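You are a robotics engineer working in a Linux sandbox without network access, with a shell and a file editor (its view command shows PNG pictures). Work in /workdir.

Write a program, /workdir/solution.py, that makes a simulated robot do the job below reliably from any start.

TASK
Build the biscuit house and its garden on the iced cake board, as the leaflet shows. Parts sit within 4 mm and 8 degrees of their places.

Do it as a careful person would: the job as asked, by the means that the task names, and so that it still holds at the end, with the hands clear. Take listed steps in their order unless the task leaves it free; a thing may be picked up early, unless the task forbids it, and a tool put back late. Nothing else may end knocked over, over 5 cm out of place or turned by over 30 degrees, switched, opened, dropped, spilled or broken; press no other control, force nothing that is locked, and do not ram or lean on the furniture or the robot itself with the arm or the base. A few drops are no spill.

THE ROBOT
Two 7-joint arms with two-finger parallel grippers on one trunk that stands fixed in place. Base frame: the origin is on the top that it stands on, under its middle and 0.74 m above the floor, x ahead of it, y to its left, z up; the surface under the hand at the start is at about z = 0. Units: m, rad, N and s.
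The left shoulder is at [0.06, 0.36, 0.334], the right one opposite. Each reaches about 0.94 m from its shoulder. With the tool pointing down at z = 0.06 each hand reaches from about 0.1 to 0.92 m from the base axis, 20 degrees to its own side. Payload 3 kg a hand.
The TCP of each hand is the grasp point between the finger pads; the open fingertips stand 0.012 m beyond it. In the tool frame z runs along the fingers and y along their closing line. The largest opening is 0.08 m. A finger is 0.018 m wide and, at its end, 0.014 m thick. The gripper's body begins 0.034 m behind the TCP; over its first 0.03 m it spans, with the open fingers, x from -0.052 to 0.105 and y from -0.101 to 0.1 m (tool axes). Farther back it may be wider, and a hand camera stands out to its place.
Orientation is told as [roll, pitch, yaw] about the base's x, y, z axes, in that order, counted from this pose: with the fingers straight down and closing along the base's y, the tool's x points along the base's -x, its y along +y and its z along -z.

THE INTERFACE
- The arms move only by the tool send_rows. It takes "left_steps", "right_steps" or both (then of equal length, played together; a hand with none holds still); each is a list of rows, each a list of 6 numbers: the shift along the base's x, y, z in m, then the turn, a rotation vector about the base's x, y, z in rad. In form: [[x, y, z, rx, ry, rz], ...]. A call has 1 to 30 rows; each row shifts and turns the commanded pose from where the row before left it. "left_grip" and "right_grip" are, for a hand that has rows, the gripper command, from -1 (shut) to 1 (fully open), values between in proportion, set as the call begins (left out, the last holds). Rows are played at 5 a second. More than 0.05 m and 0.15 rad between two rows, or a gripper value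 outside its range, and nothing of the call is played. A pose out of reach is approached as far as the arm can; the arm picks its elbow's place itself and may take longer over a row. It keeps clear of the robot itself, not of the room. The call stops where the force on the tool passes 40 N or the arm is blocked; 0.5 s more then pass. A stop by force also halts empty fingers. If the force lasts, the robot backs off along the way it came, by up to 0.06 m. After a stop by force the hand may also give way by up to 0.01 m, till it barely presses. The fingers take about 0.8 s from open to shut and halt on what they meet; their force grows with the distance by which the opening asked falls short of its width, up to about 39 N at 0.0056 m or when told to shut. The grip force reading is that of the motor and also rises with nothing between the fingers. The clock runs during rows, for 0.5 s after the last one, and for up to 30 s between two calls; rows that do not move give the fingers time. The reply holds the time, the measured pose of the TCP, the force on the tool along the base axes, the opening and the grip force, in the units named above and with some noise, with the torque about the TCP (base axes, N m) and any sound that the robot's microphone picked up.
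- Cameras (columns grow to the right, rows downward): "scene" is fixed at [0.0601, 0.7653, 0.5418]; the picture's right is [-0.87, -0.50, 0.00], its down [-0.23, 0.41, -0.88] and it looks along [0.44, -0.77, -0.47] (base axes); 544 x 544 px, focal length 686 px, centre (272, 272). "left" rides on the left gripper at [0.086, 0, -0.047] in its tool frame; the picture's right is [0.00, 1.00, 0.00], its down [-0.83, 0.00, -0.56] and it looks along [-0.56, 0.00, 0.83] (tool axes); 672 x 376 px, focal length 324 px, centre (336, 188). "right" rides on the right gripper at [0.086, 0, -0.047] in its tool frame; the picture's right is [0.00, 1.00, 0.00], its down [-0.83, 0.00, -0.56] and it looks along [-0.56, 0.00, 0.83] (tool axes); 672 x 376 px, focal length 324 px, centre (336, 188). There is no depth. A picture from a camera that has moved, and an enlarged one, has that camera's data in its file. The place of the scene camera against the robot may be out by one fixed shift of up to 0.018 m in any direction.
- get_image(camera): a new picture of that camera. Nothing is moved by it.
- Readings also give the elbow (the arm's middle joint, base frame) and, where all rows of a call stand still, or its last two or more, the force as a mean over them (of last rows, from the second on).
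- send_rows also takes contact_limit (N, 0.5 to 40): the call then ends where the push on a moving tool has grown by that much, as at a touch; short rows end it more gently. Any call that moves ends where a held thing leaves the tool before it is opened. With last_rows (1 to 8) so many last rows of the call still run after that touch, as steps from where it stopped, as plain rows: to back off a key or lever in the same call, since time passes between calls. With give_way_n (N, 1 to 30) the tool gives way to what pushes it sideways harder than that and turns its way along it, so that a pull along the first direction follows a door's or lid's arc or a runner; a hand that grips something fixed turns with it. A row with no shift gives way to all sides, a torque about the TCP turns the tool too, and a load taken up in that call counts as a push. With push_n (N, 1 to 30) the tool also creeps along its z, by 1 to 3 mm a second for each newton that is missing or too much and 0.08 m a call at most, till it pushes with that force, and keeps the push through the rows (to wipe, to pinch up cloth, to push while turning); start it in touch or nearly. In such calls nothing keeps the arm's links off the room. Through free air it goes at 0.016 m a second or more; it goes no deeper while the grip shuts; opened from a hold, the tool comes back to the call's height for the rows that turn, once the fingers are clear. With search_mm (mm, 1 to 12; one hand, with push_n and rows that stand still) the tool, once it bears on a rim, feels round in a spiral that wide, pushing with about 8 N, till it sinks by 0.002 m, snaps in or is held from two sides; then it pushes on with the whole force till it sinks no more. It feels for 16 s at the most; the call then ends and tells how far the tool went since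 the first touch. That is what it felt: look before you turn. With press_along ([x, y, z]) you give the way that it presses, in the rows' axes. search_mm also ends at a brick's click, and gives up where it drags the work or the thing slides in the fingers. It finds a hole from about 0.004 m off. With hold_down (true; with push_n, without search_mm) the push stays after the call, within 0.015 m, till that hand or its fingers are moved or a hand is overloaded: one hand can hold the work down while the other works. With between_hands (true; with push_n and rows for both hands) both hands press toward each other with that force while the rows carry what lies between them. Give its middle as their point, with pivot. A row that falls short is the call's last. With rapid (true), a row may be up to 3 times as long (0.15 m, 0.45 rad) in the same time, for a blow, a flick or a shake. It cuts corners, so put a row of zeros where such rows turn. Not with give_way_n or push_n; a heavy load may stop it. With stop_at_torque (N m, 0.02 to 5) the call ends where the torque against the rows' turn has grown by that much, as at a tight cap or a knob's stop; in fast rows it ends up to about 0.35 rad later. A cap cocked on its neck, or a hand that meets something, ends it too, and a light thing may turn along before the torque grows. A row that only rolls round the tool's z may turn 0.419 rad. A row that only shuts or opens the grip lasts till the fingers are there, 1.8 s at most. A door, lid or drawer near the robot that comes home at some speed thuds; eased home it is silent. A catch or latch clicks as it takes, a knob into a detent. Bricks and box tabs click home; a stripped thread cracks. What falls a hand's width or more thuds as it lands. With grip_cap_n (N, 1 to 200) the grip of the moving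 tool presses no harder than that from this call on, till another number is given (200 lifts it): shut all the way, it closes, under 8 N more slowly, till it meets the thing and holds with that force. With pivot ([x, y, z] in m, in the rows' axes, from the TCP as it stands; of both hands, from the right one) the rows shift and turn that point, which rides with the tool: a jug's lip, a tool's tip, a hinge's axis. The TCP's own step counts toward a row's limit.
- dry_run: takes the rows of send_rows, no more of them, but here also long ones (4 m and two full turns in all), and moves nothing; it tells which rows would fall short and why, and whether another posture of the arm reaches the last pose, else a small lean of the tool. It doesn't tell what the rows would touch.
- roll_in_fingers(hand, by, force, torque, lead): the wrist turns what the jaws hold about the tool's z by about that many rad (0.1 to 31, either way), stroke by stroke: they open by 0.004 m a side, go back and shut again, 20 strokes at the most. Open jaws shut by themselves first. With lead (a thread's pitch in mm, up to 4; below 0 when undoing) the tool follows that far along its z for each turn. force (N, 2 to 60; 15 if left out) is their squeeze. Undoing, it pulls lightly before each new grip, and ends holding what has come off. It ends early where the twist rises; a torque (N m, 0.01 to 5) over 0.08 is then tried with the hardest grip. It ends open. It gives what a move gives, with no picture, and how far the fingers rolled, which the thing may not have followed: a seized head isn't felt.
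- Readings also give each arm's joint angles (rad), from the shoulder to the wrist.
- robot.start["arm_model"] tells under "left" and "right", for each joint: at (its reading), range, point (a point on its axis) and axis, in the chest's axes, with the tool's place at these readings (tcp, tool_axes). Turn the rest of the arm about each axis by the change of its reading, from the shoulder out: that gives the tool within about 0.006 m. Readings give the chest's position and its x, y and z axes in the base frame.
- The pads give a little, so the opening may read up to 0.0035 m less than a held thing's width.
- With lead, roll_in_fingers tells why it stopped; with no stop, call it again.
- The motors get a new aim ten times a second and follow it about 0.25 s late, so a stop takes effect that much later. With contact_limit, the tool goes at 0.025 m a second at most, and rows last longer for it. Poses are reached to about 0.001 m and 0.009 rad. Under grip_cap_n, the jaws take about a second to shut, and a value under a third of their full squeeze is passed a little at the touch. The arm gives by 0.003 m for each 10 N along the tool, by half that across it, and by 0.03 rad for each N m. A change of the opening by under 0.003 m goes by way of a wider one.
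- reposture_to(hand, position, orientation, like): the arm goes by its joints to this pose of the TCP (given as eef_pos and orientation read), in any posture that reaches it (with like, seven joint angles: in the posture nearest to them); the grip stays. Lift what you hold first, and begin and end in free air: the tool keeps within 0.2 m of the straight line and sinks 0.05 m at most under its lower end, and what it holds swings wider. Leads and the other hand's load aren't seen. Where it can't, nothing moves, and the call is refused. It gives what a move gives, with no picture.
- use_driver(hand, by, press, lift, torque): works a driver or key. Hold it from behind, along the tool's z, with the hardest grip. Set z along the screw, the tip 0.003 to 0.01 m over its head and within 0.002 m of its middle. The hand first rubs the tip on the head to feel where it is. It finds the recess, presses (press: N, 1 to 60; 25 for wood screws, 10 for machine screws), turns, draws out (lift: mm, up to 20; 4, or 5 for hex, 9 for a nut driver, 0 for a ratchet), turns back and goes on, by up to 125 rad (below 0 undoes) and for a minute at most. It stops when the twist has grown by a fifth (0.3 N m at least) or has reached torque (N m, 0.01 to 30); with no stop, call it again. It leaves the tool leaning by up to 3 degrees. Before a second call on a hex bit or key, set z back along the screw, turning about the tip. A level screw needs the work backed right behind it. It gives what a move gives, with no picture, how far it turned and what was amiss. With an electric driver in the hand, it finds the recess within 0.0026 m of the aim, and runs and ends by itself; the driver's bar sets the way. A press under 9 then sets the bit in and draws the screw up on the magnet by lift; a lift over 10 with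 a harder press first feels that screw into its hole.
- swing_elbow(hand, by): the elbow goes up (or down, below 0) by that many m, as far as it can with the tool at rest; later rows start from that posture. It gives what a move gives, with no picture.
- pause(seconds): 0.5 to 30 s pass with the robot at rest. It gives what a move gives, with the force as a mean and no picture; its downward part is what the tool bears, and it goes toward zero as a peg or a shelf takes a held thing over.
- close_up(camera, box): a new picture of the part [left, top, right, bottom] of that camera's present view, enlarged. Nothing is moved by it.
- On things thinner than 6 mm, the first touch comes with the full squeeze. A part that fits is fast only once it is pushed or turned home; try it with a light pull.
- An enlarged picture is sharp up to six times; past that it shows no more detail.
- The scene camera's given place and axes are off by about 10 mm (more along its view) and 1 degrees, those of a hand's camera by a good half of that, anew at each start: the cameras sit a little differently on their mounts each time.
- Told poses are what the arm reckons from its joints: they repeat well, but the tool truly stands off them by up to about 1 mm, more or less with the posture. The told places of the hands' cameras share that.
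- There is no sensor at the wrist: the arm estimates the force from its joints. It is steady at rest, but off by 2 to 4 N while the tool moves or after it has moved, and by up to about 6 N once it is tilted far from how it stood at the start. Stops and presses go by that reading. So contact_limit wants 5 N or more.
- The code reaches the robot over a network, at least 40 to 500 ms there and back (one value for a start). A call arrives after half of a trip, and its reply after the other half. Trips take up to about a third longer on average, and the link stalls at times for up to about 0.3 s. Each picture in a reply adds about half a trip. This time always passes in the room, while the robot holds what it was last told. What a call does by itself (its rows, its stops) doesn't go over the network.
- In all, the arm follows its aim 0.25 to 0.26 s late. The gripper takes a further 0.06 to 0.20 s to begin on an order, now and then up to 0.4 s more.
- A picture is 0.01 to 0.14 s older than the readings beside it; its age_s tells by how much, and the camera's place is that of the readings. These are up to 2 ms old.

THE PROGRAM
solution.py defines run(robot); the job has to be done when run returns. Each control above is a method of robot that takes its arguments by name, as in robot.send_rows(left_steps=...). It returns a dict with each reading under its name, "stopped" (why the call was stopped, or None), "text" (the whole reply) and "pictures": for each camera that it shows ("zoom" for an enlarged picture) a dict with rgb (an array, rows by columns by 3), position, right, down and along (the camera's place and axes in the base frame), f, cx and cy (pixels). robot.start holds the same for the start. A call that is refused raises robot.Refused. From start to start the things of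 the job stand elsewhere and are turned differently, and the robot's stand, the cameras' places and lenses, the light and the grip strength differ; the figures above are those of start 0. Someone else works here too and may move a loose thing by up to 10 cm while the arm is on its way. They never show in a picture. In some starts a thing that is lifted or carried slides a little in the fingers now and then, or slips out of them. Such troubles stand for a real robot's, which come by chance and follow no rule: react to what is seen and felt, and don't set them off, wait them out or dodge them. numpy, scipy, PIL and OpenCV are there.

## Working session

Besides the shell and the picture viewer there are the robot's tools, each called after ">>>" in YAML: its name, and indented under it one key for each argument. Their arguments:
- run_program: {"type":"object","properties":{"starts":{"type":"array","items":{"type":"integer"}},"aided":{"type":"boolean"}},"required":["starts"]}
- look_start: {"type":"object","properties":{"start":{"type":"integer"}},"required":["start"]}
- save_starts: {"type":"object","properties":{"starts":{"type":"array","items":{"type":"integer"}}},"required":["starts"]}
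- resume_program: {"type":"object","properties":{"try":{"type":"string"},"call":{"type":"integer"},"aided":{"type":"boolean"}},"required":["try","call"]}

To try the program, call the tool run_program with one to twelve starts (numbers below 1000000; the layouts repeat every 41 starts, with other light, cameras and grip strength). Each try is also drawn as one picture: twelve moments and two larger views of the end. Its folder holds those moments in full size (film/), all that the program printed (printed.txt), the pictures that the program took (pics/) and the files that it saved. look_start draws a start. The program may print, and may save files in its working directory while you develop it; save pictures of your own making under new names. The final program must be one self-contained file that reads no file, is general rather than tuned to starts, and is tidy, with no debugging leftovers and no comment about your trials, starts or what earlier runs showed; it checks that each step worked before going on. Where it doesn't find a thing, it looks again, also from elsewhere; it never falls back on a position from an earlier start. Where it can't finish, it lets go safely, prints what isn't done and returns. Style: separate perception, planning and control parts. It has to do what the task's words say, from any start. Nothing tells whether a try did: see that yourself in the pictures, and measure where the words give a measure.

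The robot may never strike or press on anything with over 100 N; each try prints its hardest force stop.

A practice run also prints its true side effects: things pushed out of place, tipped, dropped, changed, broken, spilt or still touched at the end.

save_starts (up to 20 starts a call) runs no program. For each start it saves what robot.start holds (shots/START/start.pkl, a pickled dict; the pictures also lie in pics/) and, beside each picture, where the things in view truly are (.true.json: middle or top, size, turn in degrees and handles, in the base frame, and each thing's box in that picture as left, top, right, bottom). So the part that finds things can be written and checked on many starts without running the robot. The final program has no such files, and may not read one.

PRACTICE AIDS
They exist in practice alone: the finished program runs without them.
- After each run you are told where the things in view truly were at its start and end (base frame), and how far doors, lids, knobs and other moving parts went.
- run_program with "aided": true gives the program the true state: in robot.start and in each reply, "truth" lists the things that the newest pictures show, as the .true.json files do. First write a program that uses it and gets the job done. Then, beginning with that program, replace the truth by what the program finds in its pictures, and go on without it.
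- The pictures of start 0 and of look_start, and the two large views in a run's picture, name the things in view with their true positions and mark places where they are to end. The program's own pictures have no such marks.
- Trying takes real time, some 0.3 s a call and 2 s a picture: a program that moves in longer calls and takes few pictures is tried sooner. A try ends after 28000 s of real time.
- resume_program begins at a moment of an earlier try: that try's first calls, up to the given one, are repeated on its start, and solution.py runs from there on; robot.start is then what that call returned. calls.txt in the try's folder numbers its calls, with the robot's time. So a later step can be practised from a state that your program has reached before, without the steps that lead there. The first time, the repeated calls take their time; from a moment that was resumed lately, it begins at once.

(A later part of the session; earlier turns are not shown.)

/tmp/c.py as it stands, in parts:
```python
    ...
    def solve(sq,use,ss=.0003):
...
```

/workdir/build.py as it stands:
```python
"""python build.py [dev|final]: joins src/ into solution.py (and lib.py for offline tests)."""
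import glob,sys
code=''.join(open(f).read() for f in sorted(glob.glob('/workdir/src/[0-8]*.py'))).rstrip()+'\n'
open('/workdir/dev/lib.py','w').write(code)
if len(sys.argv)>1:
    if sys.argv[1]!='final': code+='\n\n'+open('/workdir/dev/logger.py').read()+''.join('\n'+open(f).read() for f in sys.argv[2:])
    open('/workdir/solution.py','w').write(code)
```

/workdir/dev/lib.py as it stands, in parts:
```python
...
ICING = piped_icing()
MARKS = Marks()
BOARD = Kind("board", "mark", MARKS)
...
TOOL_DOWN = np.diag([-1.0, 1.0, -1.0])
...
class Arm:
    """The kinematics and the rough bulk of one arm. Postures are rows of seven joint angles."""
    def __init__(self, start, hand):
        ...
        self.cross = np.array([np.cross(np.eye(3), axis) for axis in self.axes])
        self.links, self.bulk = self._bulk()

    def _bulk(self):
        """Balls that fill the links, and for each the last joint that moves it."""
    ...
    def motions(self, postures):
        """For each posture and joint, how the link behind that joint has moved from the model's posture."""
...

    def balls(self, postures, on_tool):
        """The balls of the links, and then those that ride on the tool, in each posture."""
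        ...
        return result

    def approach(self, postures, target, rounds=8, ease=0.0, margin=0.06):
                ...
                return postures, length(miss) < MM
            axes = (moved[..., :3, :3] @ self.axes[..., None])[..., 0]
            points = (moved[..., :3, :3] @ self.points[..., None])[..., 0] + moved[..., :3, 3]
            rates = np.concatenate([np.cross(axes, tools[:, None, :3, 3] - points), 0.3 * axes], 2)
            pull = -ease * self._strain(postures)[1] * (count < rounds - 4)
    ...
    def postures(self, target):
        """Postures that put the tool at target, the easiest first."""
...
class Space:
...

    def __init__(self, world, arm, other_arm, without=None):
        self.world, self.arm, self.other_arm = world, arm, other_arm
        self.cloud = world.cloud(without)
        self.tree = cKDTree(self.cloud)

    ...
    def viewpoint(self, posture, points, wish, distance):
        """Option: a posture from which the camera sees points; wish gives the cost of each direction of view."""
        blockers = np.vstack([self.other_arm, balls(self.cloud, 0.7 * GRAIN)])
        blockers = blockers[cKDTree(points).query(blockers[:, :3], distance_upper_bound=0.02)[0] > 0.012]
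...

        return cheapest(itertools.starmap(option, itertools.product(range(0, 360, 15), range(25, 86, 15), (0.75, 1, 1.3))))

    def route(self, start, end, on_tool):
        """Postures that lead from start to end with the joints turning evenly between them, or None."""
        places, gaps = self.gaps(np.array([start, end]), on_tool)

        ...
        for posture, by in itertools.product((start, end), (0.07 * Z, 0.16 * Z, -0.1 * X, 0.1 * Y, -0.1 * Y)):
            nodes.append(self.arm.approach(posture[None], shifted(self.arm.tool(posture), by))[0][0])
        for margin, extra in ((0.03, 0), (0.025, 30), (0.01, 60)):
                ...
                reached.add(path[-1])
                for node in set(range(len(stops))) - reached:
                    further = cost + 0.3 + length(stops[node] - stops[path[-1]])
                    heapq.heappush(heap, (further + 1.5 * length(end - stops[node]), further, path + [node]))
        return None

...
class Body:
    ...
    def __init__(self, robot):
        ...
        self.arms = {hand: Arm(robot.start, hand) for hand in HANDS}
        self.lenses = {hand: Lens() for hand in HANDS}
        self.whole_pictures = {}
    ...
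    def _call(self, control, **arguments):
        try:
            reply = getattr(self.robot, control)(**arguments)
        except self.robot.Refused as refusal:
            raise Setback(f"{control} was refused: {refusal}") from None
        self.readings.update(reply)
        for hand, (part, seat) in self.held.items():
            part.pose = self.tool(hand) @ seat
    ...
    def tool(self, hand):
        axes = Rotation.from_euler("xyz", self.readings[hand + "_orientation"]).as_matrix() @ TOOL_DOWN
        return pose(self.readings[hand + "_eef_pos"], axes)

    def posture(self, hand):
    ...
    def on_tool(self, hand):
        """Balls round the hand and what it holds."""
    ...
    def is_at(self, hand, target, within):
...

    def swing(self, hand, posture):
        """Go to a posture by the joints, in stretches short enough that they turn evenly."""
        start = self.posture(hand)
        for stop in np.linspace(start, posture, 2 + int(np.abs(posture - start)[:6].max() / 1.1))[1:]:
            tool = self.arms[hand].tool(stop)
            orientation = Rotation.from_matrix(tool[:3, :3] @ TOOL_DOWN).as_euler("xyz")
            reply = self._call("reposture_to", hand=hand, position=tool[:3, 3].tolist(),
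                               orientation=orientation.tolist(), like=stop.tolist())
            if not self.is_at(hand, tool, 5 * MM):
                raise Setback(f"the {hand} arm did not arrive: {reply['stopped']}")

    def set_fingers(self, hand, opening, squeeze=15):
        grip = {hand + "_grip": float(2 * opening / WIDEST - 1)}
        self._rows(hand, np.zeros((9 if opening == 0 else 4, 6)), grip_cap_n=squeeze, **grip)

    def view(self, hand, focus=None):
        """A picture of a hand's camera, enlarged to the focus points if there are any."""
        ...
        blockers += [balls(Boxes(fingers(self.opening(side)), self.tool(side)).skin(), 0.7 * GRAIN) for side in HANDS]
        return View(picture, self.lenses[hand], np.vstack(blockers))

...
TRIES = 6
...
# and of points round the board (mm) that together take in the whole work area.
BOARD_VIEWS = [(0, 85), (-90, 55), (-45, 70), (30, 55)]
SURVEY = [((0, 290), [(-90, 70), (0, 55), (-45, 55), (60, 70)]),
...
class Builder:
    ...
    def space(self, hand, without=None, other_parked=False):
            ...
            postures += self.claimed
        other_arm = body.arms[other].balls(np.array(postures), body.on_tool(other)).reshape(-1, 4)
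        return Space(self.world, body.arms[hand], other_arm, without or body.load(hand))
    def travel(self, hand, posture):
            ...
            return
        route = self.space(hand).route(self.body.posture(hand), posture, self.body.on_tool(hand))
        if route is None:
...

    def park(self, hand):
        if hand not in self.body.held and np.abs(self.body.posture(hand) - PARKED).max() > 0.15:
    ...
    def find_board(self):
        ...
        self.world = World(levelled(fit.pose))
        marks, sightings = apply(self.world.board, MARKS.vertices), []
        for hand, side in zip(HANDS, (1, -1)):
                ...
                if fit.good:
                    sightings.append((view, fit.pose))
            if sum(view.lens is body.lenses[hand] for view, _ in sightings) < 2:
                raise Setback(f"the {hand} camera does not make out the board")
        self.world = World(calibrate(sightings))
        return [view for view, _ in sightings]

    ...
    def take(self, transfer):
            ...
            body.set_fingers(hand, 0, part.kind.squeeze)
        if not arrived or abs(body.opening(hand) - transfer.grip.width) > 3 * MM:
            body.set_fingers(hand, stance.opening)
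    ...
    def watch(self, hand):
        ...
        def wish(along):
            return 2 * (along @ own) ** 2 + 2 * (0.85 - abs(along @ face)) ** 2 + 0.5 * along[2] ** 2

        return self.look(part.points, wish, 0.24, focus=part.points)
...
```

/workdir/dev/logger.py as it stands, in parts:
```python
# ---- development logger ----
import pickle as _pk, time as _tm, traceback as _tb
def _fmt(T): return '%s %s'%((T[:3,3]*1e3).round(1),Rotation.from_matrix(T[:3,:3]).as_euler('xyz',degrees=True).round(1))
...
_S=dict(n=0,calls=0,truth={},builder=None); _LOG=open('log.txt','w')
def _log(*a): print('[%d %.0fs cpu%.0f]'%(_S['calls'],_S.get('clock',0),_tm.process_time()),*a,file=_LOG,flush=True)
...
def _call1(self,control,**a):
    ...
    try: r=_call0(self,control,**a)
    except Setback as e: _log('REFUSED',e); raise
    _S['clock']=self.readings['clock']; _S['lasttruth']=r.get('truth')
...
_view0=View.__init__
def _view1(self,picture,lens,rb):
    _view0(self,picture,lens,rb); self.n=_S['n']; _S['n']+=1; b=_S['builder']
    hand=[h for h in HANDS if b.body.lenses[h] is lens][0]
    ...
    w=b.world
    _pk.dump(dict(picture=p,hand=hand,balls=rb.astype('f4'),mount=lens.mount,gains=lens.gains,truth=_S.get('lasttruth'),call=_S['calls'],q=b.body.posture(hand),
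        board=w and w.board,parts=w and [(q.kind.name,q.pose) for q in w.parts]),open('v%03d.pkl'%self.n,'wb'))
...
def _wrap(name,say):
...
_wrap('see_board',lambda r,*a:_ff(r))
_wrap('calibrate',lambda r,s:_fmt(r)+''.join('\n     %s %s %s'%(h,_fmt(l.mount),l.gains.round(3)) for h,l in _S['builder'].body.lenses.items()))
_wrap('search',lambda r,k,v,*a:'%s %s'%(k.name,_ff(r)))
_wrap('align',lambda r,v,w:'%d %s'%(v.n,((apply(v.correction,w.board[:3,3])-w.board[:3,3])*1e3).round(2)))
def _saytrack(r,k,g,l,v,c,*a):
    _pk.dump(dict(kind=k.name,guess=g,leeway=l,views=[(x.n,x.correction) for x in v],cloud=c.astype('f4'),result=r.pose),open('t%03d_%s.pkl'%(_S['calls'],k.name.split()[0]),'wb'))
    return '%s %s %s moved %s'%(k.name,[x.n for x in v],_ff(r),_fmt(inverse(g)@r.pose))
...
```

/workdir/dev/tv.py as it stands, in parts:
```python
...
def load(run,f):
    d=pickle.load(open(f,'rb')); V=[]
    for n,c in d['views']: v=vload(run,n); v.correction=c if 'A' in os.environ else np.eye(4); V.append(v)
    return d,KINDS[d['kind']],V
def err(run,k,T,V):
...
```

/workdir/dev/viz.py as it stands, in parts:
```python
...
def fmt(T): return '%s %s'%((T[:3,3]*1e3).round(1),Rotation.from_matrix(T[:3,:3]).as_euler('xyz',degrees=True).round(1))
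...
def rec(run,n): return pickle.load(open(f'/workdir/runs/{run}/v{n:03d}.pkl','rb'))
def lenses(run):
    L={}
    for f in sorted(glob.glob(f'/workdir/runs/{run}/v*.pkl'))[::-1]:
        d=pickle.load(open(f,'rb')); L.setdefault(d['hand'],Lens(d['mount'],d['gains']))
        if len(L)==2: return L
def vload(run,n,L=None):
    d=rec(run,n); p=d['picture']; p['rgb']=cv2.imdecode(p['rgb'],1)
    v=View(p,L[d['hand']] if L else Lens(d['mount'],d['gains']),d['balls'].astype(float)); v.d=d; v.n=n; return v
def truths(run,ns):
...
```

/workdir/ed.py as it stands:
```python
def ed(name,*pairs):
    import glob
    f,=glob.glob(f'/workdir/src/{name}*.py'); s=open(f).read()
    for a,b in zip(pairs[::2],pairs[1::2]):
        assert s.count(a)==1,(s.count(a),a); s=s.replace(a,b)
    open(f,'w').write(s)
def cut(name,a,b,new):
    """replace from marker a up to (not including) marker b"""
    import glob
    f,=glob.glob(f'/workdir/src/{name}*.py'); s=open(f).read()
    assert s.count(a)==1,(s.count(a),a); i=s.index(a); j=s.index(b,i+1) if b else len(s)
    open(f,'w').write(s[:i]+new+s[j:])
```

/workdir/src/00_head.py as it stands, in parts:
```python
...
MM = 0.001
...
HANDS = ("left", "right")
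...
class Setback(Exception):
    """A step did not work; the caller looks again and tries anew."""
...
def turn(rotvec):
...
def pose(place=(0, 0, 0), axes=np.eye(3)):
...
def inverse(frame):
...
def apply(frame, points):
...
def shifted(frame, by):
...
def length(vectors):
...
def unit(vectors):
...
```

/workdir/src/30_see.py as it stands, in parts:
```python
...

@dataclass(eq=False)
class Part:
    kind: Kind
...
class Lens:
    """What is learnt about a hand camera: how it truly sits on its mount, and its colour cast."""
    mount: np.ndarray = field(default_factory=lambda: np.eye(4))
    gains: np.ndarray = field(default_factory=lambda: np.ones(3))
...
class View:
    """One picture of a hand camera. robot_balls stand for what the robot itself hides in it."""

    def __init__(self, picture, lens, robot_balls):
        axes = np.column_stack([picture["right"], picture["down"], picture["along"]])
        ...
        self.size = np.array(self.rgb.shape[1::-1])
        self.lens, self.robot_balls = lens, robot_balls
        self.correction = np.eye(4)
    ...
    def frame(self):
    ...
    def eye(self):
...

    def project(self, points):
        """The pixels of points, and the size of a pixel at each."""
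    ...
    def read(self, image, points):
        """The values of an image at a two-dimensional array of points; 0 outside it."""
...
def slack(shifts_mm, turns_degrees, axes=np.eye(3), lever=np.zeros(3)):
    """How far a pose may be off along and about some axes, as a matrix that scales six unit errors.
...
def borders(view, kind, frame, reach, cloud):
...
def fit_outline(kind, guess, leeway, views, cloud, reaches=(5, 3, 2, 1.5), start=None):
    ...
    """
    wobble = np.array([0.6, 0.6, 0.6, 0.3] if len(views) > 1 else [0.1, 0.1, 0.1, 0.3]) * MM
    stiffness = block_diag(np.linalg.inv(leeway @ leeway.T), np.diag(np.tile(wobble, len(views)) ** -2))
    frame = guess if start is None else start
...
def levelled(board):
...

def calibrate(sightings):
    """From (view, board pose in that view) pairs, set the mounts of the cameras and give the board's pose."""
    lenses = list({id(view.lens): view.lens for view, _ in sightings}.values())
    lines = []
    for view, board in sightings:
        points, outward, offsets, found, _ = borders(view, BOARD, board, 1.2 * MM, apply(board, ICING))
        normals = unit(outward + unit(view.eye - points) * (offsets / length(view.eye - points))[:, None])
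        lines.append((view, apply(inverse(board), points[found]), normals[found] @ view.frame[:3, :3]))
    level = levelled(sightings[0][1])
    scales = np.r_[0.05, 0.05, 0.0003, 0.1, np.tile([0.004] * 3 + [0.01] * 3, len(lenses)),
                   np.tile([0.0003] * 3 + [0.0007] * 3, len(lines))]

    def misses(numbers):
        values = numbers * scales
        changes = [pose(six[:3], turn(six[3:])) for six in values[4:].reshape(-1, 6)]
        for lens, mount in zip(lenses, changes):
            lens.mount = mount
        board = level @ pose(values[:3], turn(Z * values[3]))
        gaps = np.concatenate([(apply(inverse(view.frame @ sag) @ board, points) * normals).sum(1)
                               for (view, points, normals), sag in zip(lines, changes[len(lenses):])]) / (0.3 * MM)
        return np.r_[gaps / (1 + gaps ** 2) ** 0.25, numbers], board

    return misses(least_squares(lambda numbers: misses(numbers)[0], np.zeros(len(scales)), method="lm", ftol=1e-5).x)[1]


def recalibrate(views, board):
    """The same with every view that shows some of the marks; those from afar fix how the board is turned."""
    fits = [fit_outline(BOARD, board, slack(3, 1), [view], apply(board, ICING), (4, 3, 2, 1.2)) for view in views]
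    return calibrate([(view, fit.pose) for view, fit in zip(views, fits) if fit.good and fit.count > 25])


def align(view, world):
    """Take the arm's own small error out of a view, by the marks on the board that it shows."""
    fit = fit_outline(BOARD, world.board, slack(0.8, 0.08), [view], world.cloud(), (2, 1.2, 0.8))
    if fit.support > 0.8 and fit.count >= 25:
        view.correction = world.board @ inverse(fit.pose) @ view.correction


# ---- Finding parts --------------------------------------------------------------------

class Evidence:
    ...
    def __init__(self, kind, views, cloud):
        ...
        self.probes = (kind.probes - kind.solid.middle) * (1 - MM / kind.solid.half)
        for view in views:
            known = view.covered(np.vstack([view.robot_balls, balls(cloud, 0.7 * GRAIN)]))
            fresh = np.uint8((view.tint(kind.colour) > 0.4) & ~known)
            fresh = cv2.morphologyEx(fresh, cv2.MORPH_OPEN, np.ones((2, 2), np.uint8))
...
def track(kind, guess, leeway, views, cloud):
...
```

```bash
cd /workdir && cat > /tmp/e.py <<'E'
from ed import *
ed('20','''        self.links, self.bulk = self._bulk()
''','''        self.links, self.bulk = self._bulk()
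        self.offsets = np.zeros(7)  # by how much the joints truly stand off their readings
''','''    def balls(self, postures, on_tool):''','''    def error(self, posture):
        """The motion from where the arm reckons its tool to where it truly is."""
        return self.tool(posture + self.offsets) @ inverse(self.tool(posture))

    def joints(self, moved):
        """The joints' axes, and a point on each, after the motions."""
        turned = moved[..., :3, :3]
        return (turned @ self.axes[..., None])[..., 0], (turned @ self.points[..., None])[..., 0] + moved[..., :3, 3]

    def balls(self, postures, on_tool):''','''            axes = (moved[..., :3, :3] @ self.axes[..., None])[..., 0]
            points = (moved[..., :3, :3] @ self.points[..., None])[..., 0] + moved[..., :3, 3]
''','''            axes, points = self.joints(moved)
''')
ed('30','''    """What is learnt about a hand camera: how it truly sits on its mount, and its colour cast."""
''','''    """What is learnt about an arm's camera: how it truly sits on its mount, and its colour cast."""
    arm: Arm
''','@dataclass\nclass Lens:','@dataclass(eq=False)\nclass Lens:',
'def __init__(self, picture, lens, robot_balls):','def __init__(self, picture, lens, posture, robot_balls):')
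cut('30','        self.lens, self.robot_balls =','    def project(','''        self.lens, self.posture, self.robot_balls = lens, posture, robot_balls
        self.tints = {}
        self.place()

    def place(self):
        """Reckon where the camera truly was, by what is known of it and its arm now."""
        self.frame = self.lens.arm.error(self.posture) @ self.told @ self.lens.mount
        self.eye = self.frame[:3, 3]

''')
cut('30','def calibrate(','# ---- Finding parts','''def calibrate(sightings):
    """From the board's pose in each of several views, learn the mounts and the joints; gives its true pose."""
    board, lenses, lines = levelled(next(iter(sightings.values()))), list({view.lens: 0 for view in sightings}), []
    for view, seen in sightings.items():
        points, outward, offsets, found, _ = borders(view, BOARD, seen, 1.2 * MM, apply(seen, ICING))
        normals = unit(outward + unit(view.eye - points) * (offsets / length(view.eye - points))[:, None])
        lines.append((view, apply(inverse(seen), points[found]), normals[found] @ view.frame[:3, :3]))
    # The unknowns and their usual sizes: the board's place and turn; each mount and its joints; each view's own error.
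    sizes = np.r_[0.05, 0.05, 0.0002, 0.1, np.tile([0.005] * 3 + [0.01] * 3 + [0.0015] * 7, len(lenses)),
                  np.tile([0.0001] * 3 + [0.0003] * 4, len(lines))]
    start, values = board, np.zeros(len(sizes))
    for width in np.geomspace(20, 0.3, 10) * MM:
        shared, own, gaps = [], [], []
        for (view, points, normals), error in zip(lines, values[-7 * len(lines):].reshape(-1, 7)):
            points, normals = apply(board, points), normals @ view.frame[:3, :3].T
            axes, pivots = view.lens.arm.joints(view.lens.arm.motions(view.posture)[0])
            by_mount = -np.c_[normals @ view.frame[:3, :3], np.cross(points - view.eye, normals) @ view.frame[:3, :3]]
            by_joints = -(np.cross(axes, points[:, None] - pivots) * normals[:, None]).sum(2)
            shared.append(np.hstack([normals, np.cross(points - board[:3, 3], normals)[:, 2:]]
                                    + [np.c_[by_mount, by_joints] * (lens is view.lens) for lens in lenses]))
            own.append(balls(by_mount, 1))
            gaps.append(((points - view.eye) * normals).sum(1) + own[-1] @ error)
        rates, gaps = np.c_[np.vstack(shared), block_diag(*own)], np.concatenate(gaps)
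        weighted = rates.T / (1 + (gaps / width) ** 2) / (0.3 * MM) ** 2
        values -= np.linalg.solve(weighted @ rates + np.diag(sizes ** -2), weighted @ gaps + values / sizes ** 2)
        board = shifted(start @ pose(axes=turn(Z * values[3])), values[:3])
        for lens, learnt in zip(lenses, values[4:-7 * len(lines)].reshape(-1, 13)):
            lens.mount, lens.arm.offsets = pose(learnt[:3], turn(learnt[3:6])), learnt[6:].copy()
        for view in sightings:
            view.place()
    return board


def recalibrate(views, board):
    """Calibrate with every view that shows some of the marks near where they are expected."""
    fits = {view: fit_outline(BOARD, board, slack(3, 1), [view], apply(board, ICING), (4, 3, 2, 1.2)) for view in views}
    board = calibrate({view: fit.pose for view, fit in fits.items() if fit.support > 0.8 and fit.count > 25})
    for view in views:
        view.place()
    return board


''')
ed('30','[0.6, 0.6, 0.6, 0.3] if len(views) > 1 else [0.1, 0.1, 0.1, 0.3]','[0.3] * 4',
'''    wobble = np.array([0.3] * 4) * MM
''','','np.diag(np.tile(wobble, len(views)) ** -2))','np.eye(4 * len(views)) / (0.3 * MM) ** 2)')
ed('50','{hand: Lens() for hand in HANDS}','{hand: Lens(self.arms[hand]) for hand in HANDS}',
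'return pose(self.readings[hand + "_eef_pos"], axes)','return self.arms[hand].error(self.posture(hand)) @ pose(self.readings[hand + "_eef_pos"], axes)',
'View(picture, self.lenses[hand], np','View(picture, self.lenses[hand], self.posture(hand), np',
'self.is_at(hand, tool, 5 * MM)','self.is_at(hand, tool, 8 * MM)')
ed('40','''    def __init__(self, world, arm, other_arm, without=None):
        self.world, self.arm, self.other_arm = world, arm, other_arm
''','''    def __init__(self, world, arm, other_arm, without=None):
        """other_arm holds its balls as it stands, and then in the postures that it is about to take."""
        self.world, self.arm, self.in_sight, self.other_arm = world, arm, other_arm[0], np.vstack(other_arm)
''','blockers = np.vstack([self.other_arm, balls','blockers = np.vstack([self.in_sight, balls',
'range(25, 86, 15)','range(10, 86, 15)',
'shifted(self.arm.tool(posture), by))[0][0])','shifted(self.arm.tool(posture), by), margin=0.15)[0][0])',
'''    def route(self, start, end, on_tool):
        """Postures that lead from start to end with the joints turning evenly between them, or None."""
''','''    def route(self, start, end, on_tool, refused=()):
        """Postures that lead from start to end with the joints turning evenly between them, or None.

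        It does not set out toward any of the refused postures.
        """
''','''                for node in set(range(len(stops))) - reached:
''','''                for node in set(range(len(stops))) - reached:
                    if len(path) == 1 and any(length(stops[node] - posture) < 0.1 for posture in refused):
                        continue
''')
ed('60','body.on_tool(other)).reshape(-1, 4)','body.on_tool(other))',
'''        marks, sightings = apply(self.world.board, MARKS.vertices), []''','''        marks, sightings = apply(self.world.board, MARKS.vertices), {}''',
'sightings.append((view, fit.pose))','sightings[view] = fit.pose','for view, _ in sightings) < 2','for view in sightings) < 2',
'return [view for view, _ in sightings]','return list(sightings)',
'''        for view in views:
            align(view, self.world)
''','','BOARD_VIEWS = [(0, 85), (-90, 55), (-45, 70), (30, 55)]','BOARD_VIEWS = [(0, 85), (-45, 70), (-90, 40), (-150, 55), (0, 40), (60, 55)]',
'> 3 * MM:','> 3.5 * MM:',
'''            return 2 * (along @ own) ** 2 + 2 * (0.85 - abs(along @ face)) ** 2 + 0.5 * along[2] ** 2
''','''            return 2 * (along @ own) ** 2 + 5 * (1 - max(abs(along @ face), abs(own @ face))) ** 2 + (along[2] + 0.4) ** 2
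''')
cut('60','        route = self.space(hand).route','    def park(','''        refused = []
        for _ in range(TRIES):
            route = self.space(hand).route(self.body.posture(hand), posture, self.body.on_tool(hand), refused)
            if route is None:
                break
            for stop in route[1:]:
                if not self.body.swing(hand, stop):
                    refused.append(stop)
                    break
            else:
                return
        raise Setback(f"there is no free route for the {hand} arm")

''')
cut('50','    def swing(','    def set_fingers','''    def swing(self, hand, posture):
        """Go to a posture by the joints, in stretches short enough that they turn evenly; False if refused."""
        start = self.posture(hand)
        for stop in np.linspace(start, posture, 2 + int(np.abs(posture - start)[:6].max() / 1.1))[1:]:
            tool = self.arms[hand].tool(stop)
            orientation = Rotation.from_matrix(tool[:3, :3] @ TOOL_DOWN).as_euler("xyz")
            try:
                reply = self._call("reposture_to", hand=hand, position=tool[:3, 3].tolist(),
                                   orientation=orientation.tolist(), like=stop.tolist())
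            except self.robot.Refused:
                return False
            if not self.is_at(hand, tool, 8 * MM):
                raise Setback(f"the {hand} arm did not arrive: {reply['stopped']}")
        return True

''')
ed('50','''        try:
            reply = getattr(self.robot, control)(**arguments)
        except self.robot.Refused as refusal:
            raise Setback(f"{control} was refused: {refusal}") from None
''','''        reply = getattr(self.robot, control)(**arguments)
''')
s=open('/workdir/dev/logger.py').read()
s=s.replace("except Setback as e: _log('REFUSED',e); raise","except self.robot.Refused as e: _S['calls']-=1; _log('REFUSED',e,a.get('hand') and self.posture(a['hand']),np.round(a.get('like',0),2)); raise")
s=s.replace("def _view1(self,picture,lens,rb):\n    _view0(self,picture,lens,rb)","def _view1(self,picture,lens,q,rb):\n    _view0(self,picture,lens,q,rb)").replace("mount=lens.mount,","mount=lens.mount,offsets=lens.arm.offsets,")
s='\n'.join(l for l in s.split('\n') if not l.startswith("_wrap('align'")).replace("(x.n,x.correction)","(x.n,None)").replace("l.gains.round(3))","(l.arm.offsets*1e3).round(1))")
s=s.replace("import pickle as _pk","np.set_printoptions(suppress=True,linewidth=200)\nimport pickle as _pk")
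open('/workdir/dev/logger.py','w').write(s)
s=open('/workdir/dev/viz.py').read()
s=s.replace("def lenses(run):","""import tri,functools
@functools.lru_cache
def start0():
    s=tri.start(0); s.pop('pictures'); return s
def mklens(d):
    a=Arm(start0(),d['hand']); a.offsets=d.get('offsets',np.zeros(7)); return Lens(a,d['mount'],d['gains'])
def lenses(run):""").replace("Lens(d['mount'],d['gains']))","mklens(d))").replace("else Lens(d['mount'],d['gains']),d['balls']","else mklens(d),d['q'],d['balls']")
open('/workdir/dev/viz.py','w').write(s)
s=open('/workdir/dev/tv.py').read().replace("v.correction=c if 'A' in os.environ else np.eye(4); ","")
open('/workdir/dev/tv.py','w').write(s)
E
python - < /tmp/e.py; python build.py dev; cat > /tmp/r.py <<'E'
import sys; sys.path.insert(0,'/workdir/dev')
from tv import *
for run in sys.argv[1:]:
  L=lenses(run); V=[vload(run,n,L) for n in range(2,23)]; B=recalibrate(V,V[-1].d['board']); print(fmt(B),[(l.arm.offsets*1e3).round(1) for l in L.values()])
  for f in sorted(glob.glob(f'/workdir/runs/{run}/t[0-9]*.pkl'))[8:20 if run[-1]=='1' else 12]:
    d,k,V=load(run,f); out=[]
    for v in V: v.lens=L[v.d['hand']]; v.place()
    r=track(k,d['guess'],d['leeway'],V,d['cloud'].astype(float))
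    print(k.name,[v.n for v in V],err(run,k,r.pose,V),'sup %.2f d %.1f'%(r.support,r.doubt*1e3))
E
python /tmp/r.py 011_start0 011_start1 011_start2| sed 's/  */ /g'; python dev/tv.py 011_start1 157 167 170 176
```

```text
[354.6 -5.5 22.5] [ 0. 0. -0.1] [array([-1.1, 0.6, -0.7, 0.1, 0.3, -0.3, 0. ]), array([ 3.3, -1.4, -0.6, 0.6, -0.6, 0.1, 0. ])]
gable [37] [ 0. -0.2 -0.9] yaw -0.0 tilt 0.3/0 sup 1.00 d 1.2
gable [38, 39] [-0.5 -0.6 -0.6] yaw +0.2 tilt 0.2/0 sup 0.97 d 1.1
gable [40, 41] [-0.8 0.4 -0.6] yaw -0.3 tilt 0.4/0 sup 0.99 d 1.3
gable [42, 43] [-0.8 0.1 -1. ] yaw +0.1 tilt 5.4/5 sup 0.98 d 1.1
[354.9 -5.2 22.7] [0. 0. 0.] [array([ 1.3, 0.5, -2.1, -0.9, 1. , -1.1, 0. ]), array([ 0.7, -0.5, 0.6, 1.2, -0.9, -0.4, 0. ])]
gable [37] [ 0.3 -0.2 -0.9] yaw -0.0 tilt 0.2/0 sup 1.00 d 1.2
gable [38, 39] [-0.1 0.3 -0.1] yaw +0.4 tilt 0.6/1 sup 1.00 d 1.1
gable [40, 41] [-0.5 0.7 -1.2] yaw -0.4 tilt 0.5/0 sup 0.96 d 1.0
gable [42, 43] [-0.7 0.1 -0.6] yaw +0.2 tilt 0.3/0 sup 0.99 d 0.8
gable [44] [-0.3 -0.6 -1. ] yaw -0.1 tilt 0.1/0 sup 1.00 d 1.2
gable [45, 46] [-0.4 -0.1 -0.6] yaw +0.2 tilt 0.4/0 sup 1.00 d 0.9
gable [47, 48] [-0.1 0.1 0.1] yaw +0.1 tilt 0.6/0 sup 1.00 d 0.8
gable [49, 50] [-0.2 0.1 -0.4] yaw +0.2 tilt 0.1/0 sup 0.98 d 0.7
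door [51] [ 1.9 -0.4 0.3] yaw +0.2 tilt 1.1/0 sup 0.91 d 1.1
door [52, 53] [-0.1 0. -0. ] yaw -0.4 tilt 0.2/0 sup 0.88 d 1.1
door [54, 55] [-0.3 -0.5 -1.4] yaw +0.0 tilt 0.4/0 sup 0.78 d 2.2
door [56, 57] [-2. -0.3 -0.1] yaw +0.2 tilt 3.2/0 sup 0.97 d 0.9
[354.7 -5.7 22.6] [ 0. 0. -0.1] [array([-1.4, 0.5, -0.6, 0.1, 1.3, 0.2, 0.2]), array([ 0.8, 0.5, 1.1, 1.1, 0.6, -1.6, 0.2])]
gable [37] [-0.2 -1. -1. ] yaw -0.1 tilt 0.3/0 sup 1.00 d 1.2
gable [38, 39] [ 0.1 0.8 -0.5] yaw +0.3 tilt 0.3/0 sup 0.97 d 1.1
gable [40, 41] [-0.2 1.8 -1.4] yaw -0.2 tilt 0.3/1 sup 0.94 d 1.3
gable [42, 43] [-0.3 1.4 -1.1] yaw +0.4 tilt 0.7/1 sup 0.98 d 1.1
157 door [51] old [ 1.8 -0.5  0.3] yaw +0.2 tilt 1.1/0 new [ 1.7 -0.5  0.2] yaw +0.2 tilt 1.1/0 sup 0.89 n 47 r 0.70 d 1.1
167 door [52, 53] old [ 0.2 -0.   0.4] yaw -0.3 tilt 0.3/0 new [ 0.2 -0.   0.4] yaw -0.6 tilt 0.2/0 sup 0.87 n 54 r 0.29 d 1.1
170 door [54, 55] old [ 0.4 -0.5 -1.1] yaw +0.1 tilt 0.4/0 new [ 0.4 -0.5 -1.1] yaw +0.0 tilt 0.4/0 sup 0.78 n 14 r 0.28 d 2.3
176 door [56, 57] old [-1.6 -0.5  0. ] yaw +0.2 tilt 3.5/0 new [-0.8 -0.2  0. ] yaw +0.1 tilt 1.8/0 sup 0.73 n 35 r 0.47 d 1.3
```

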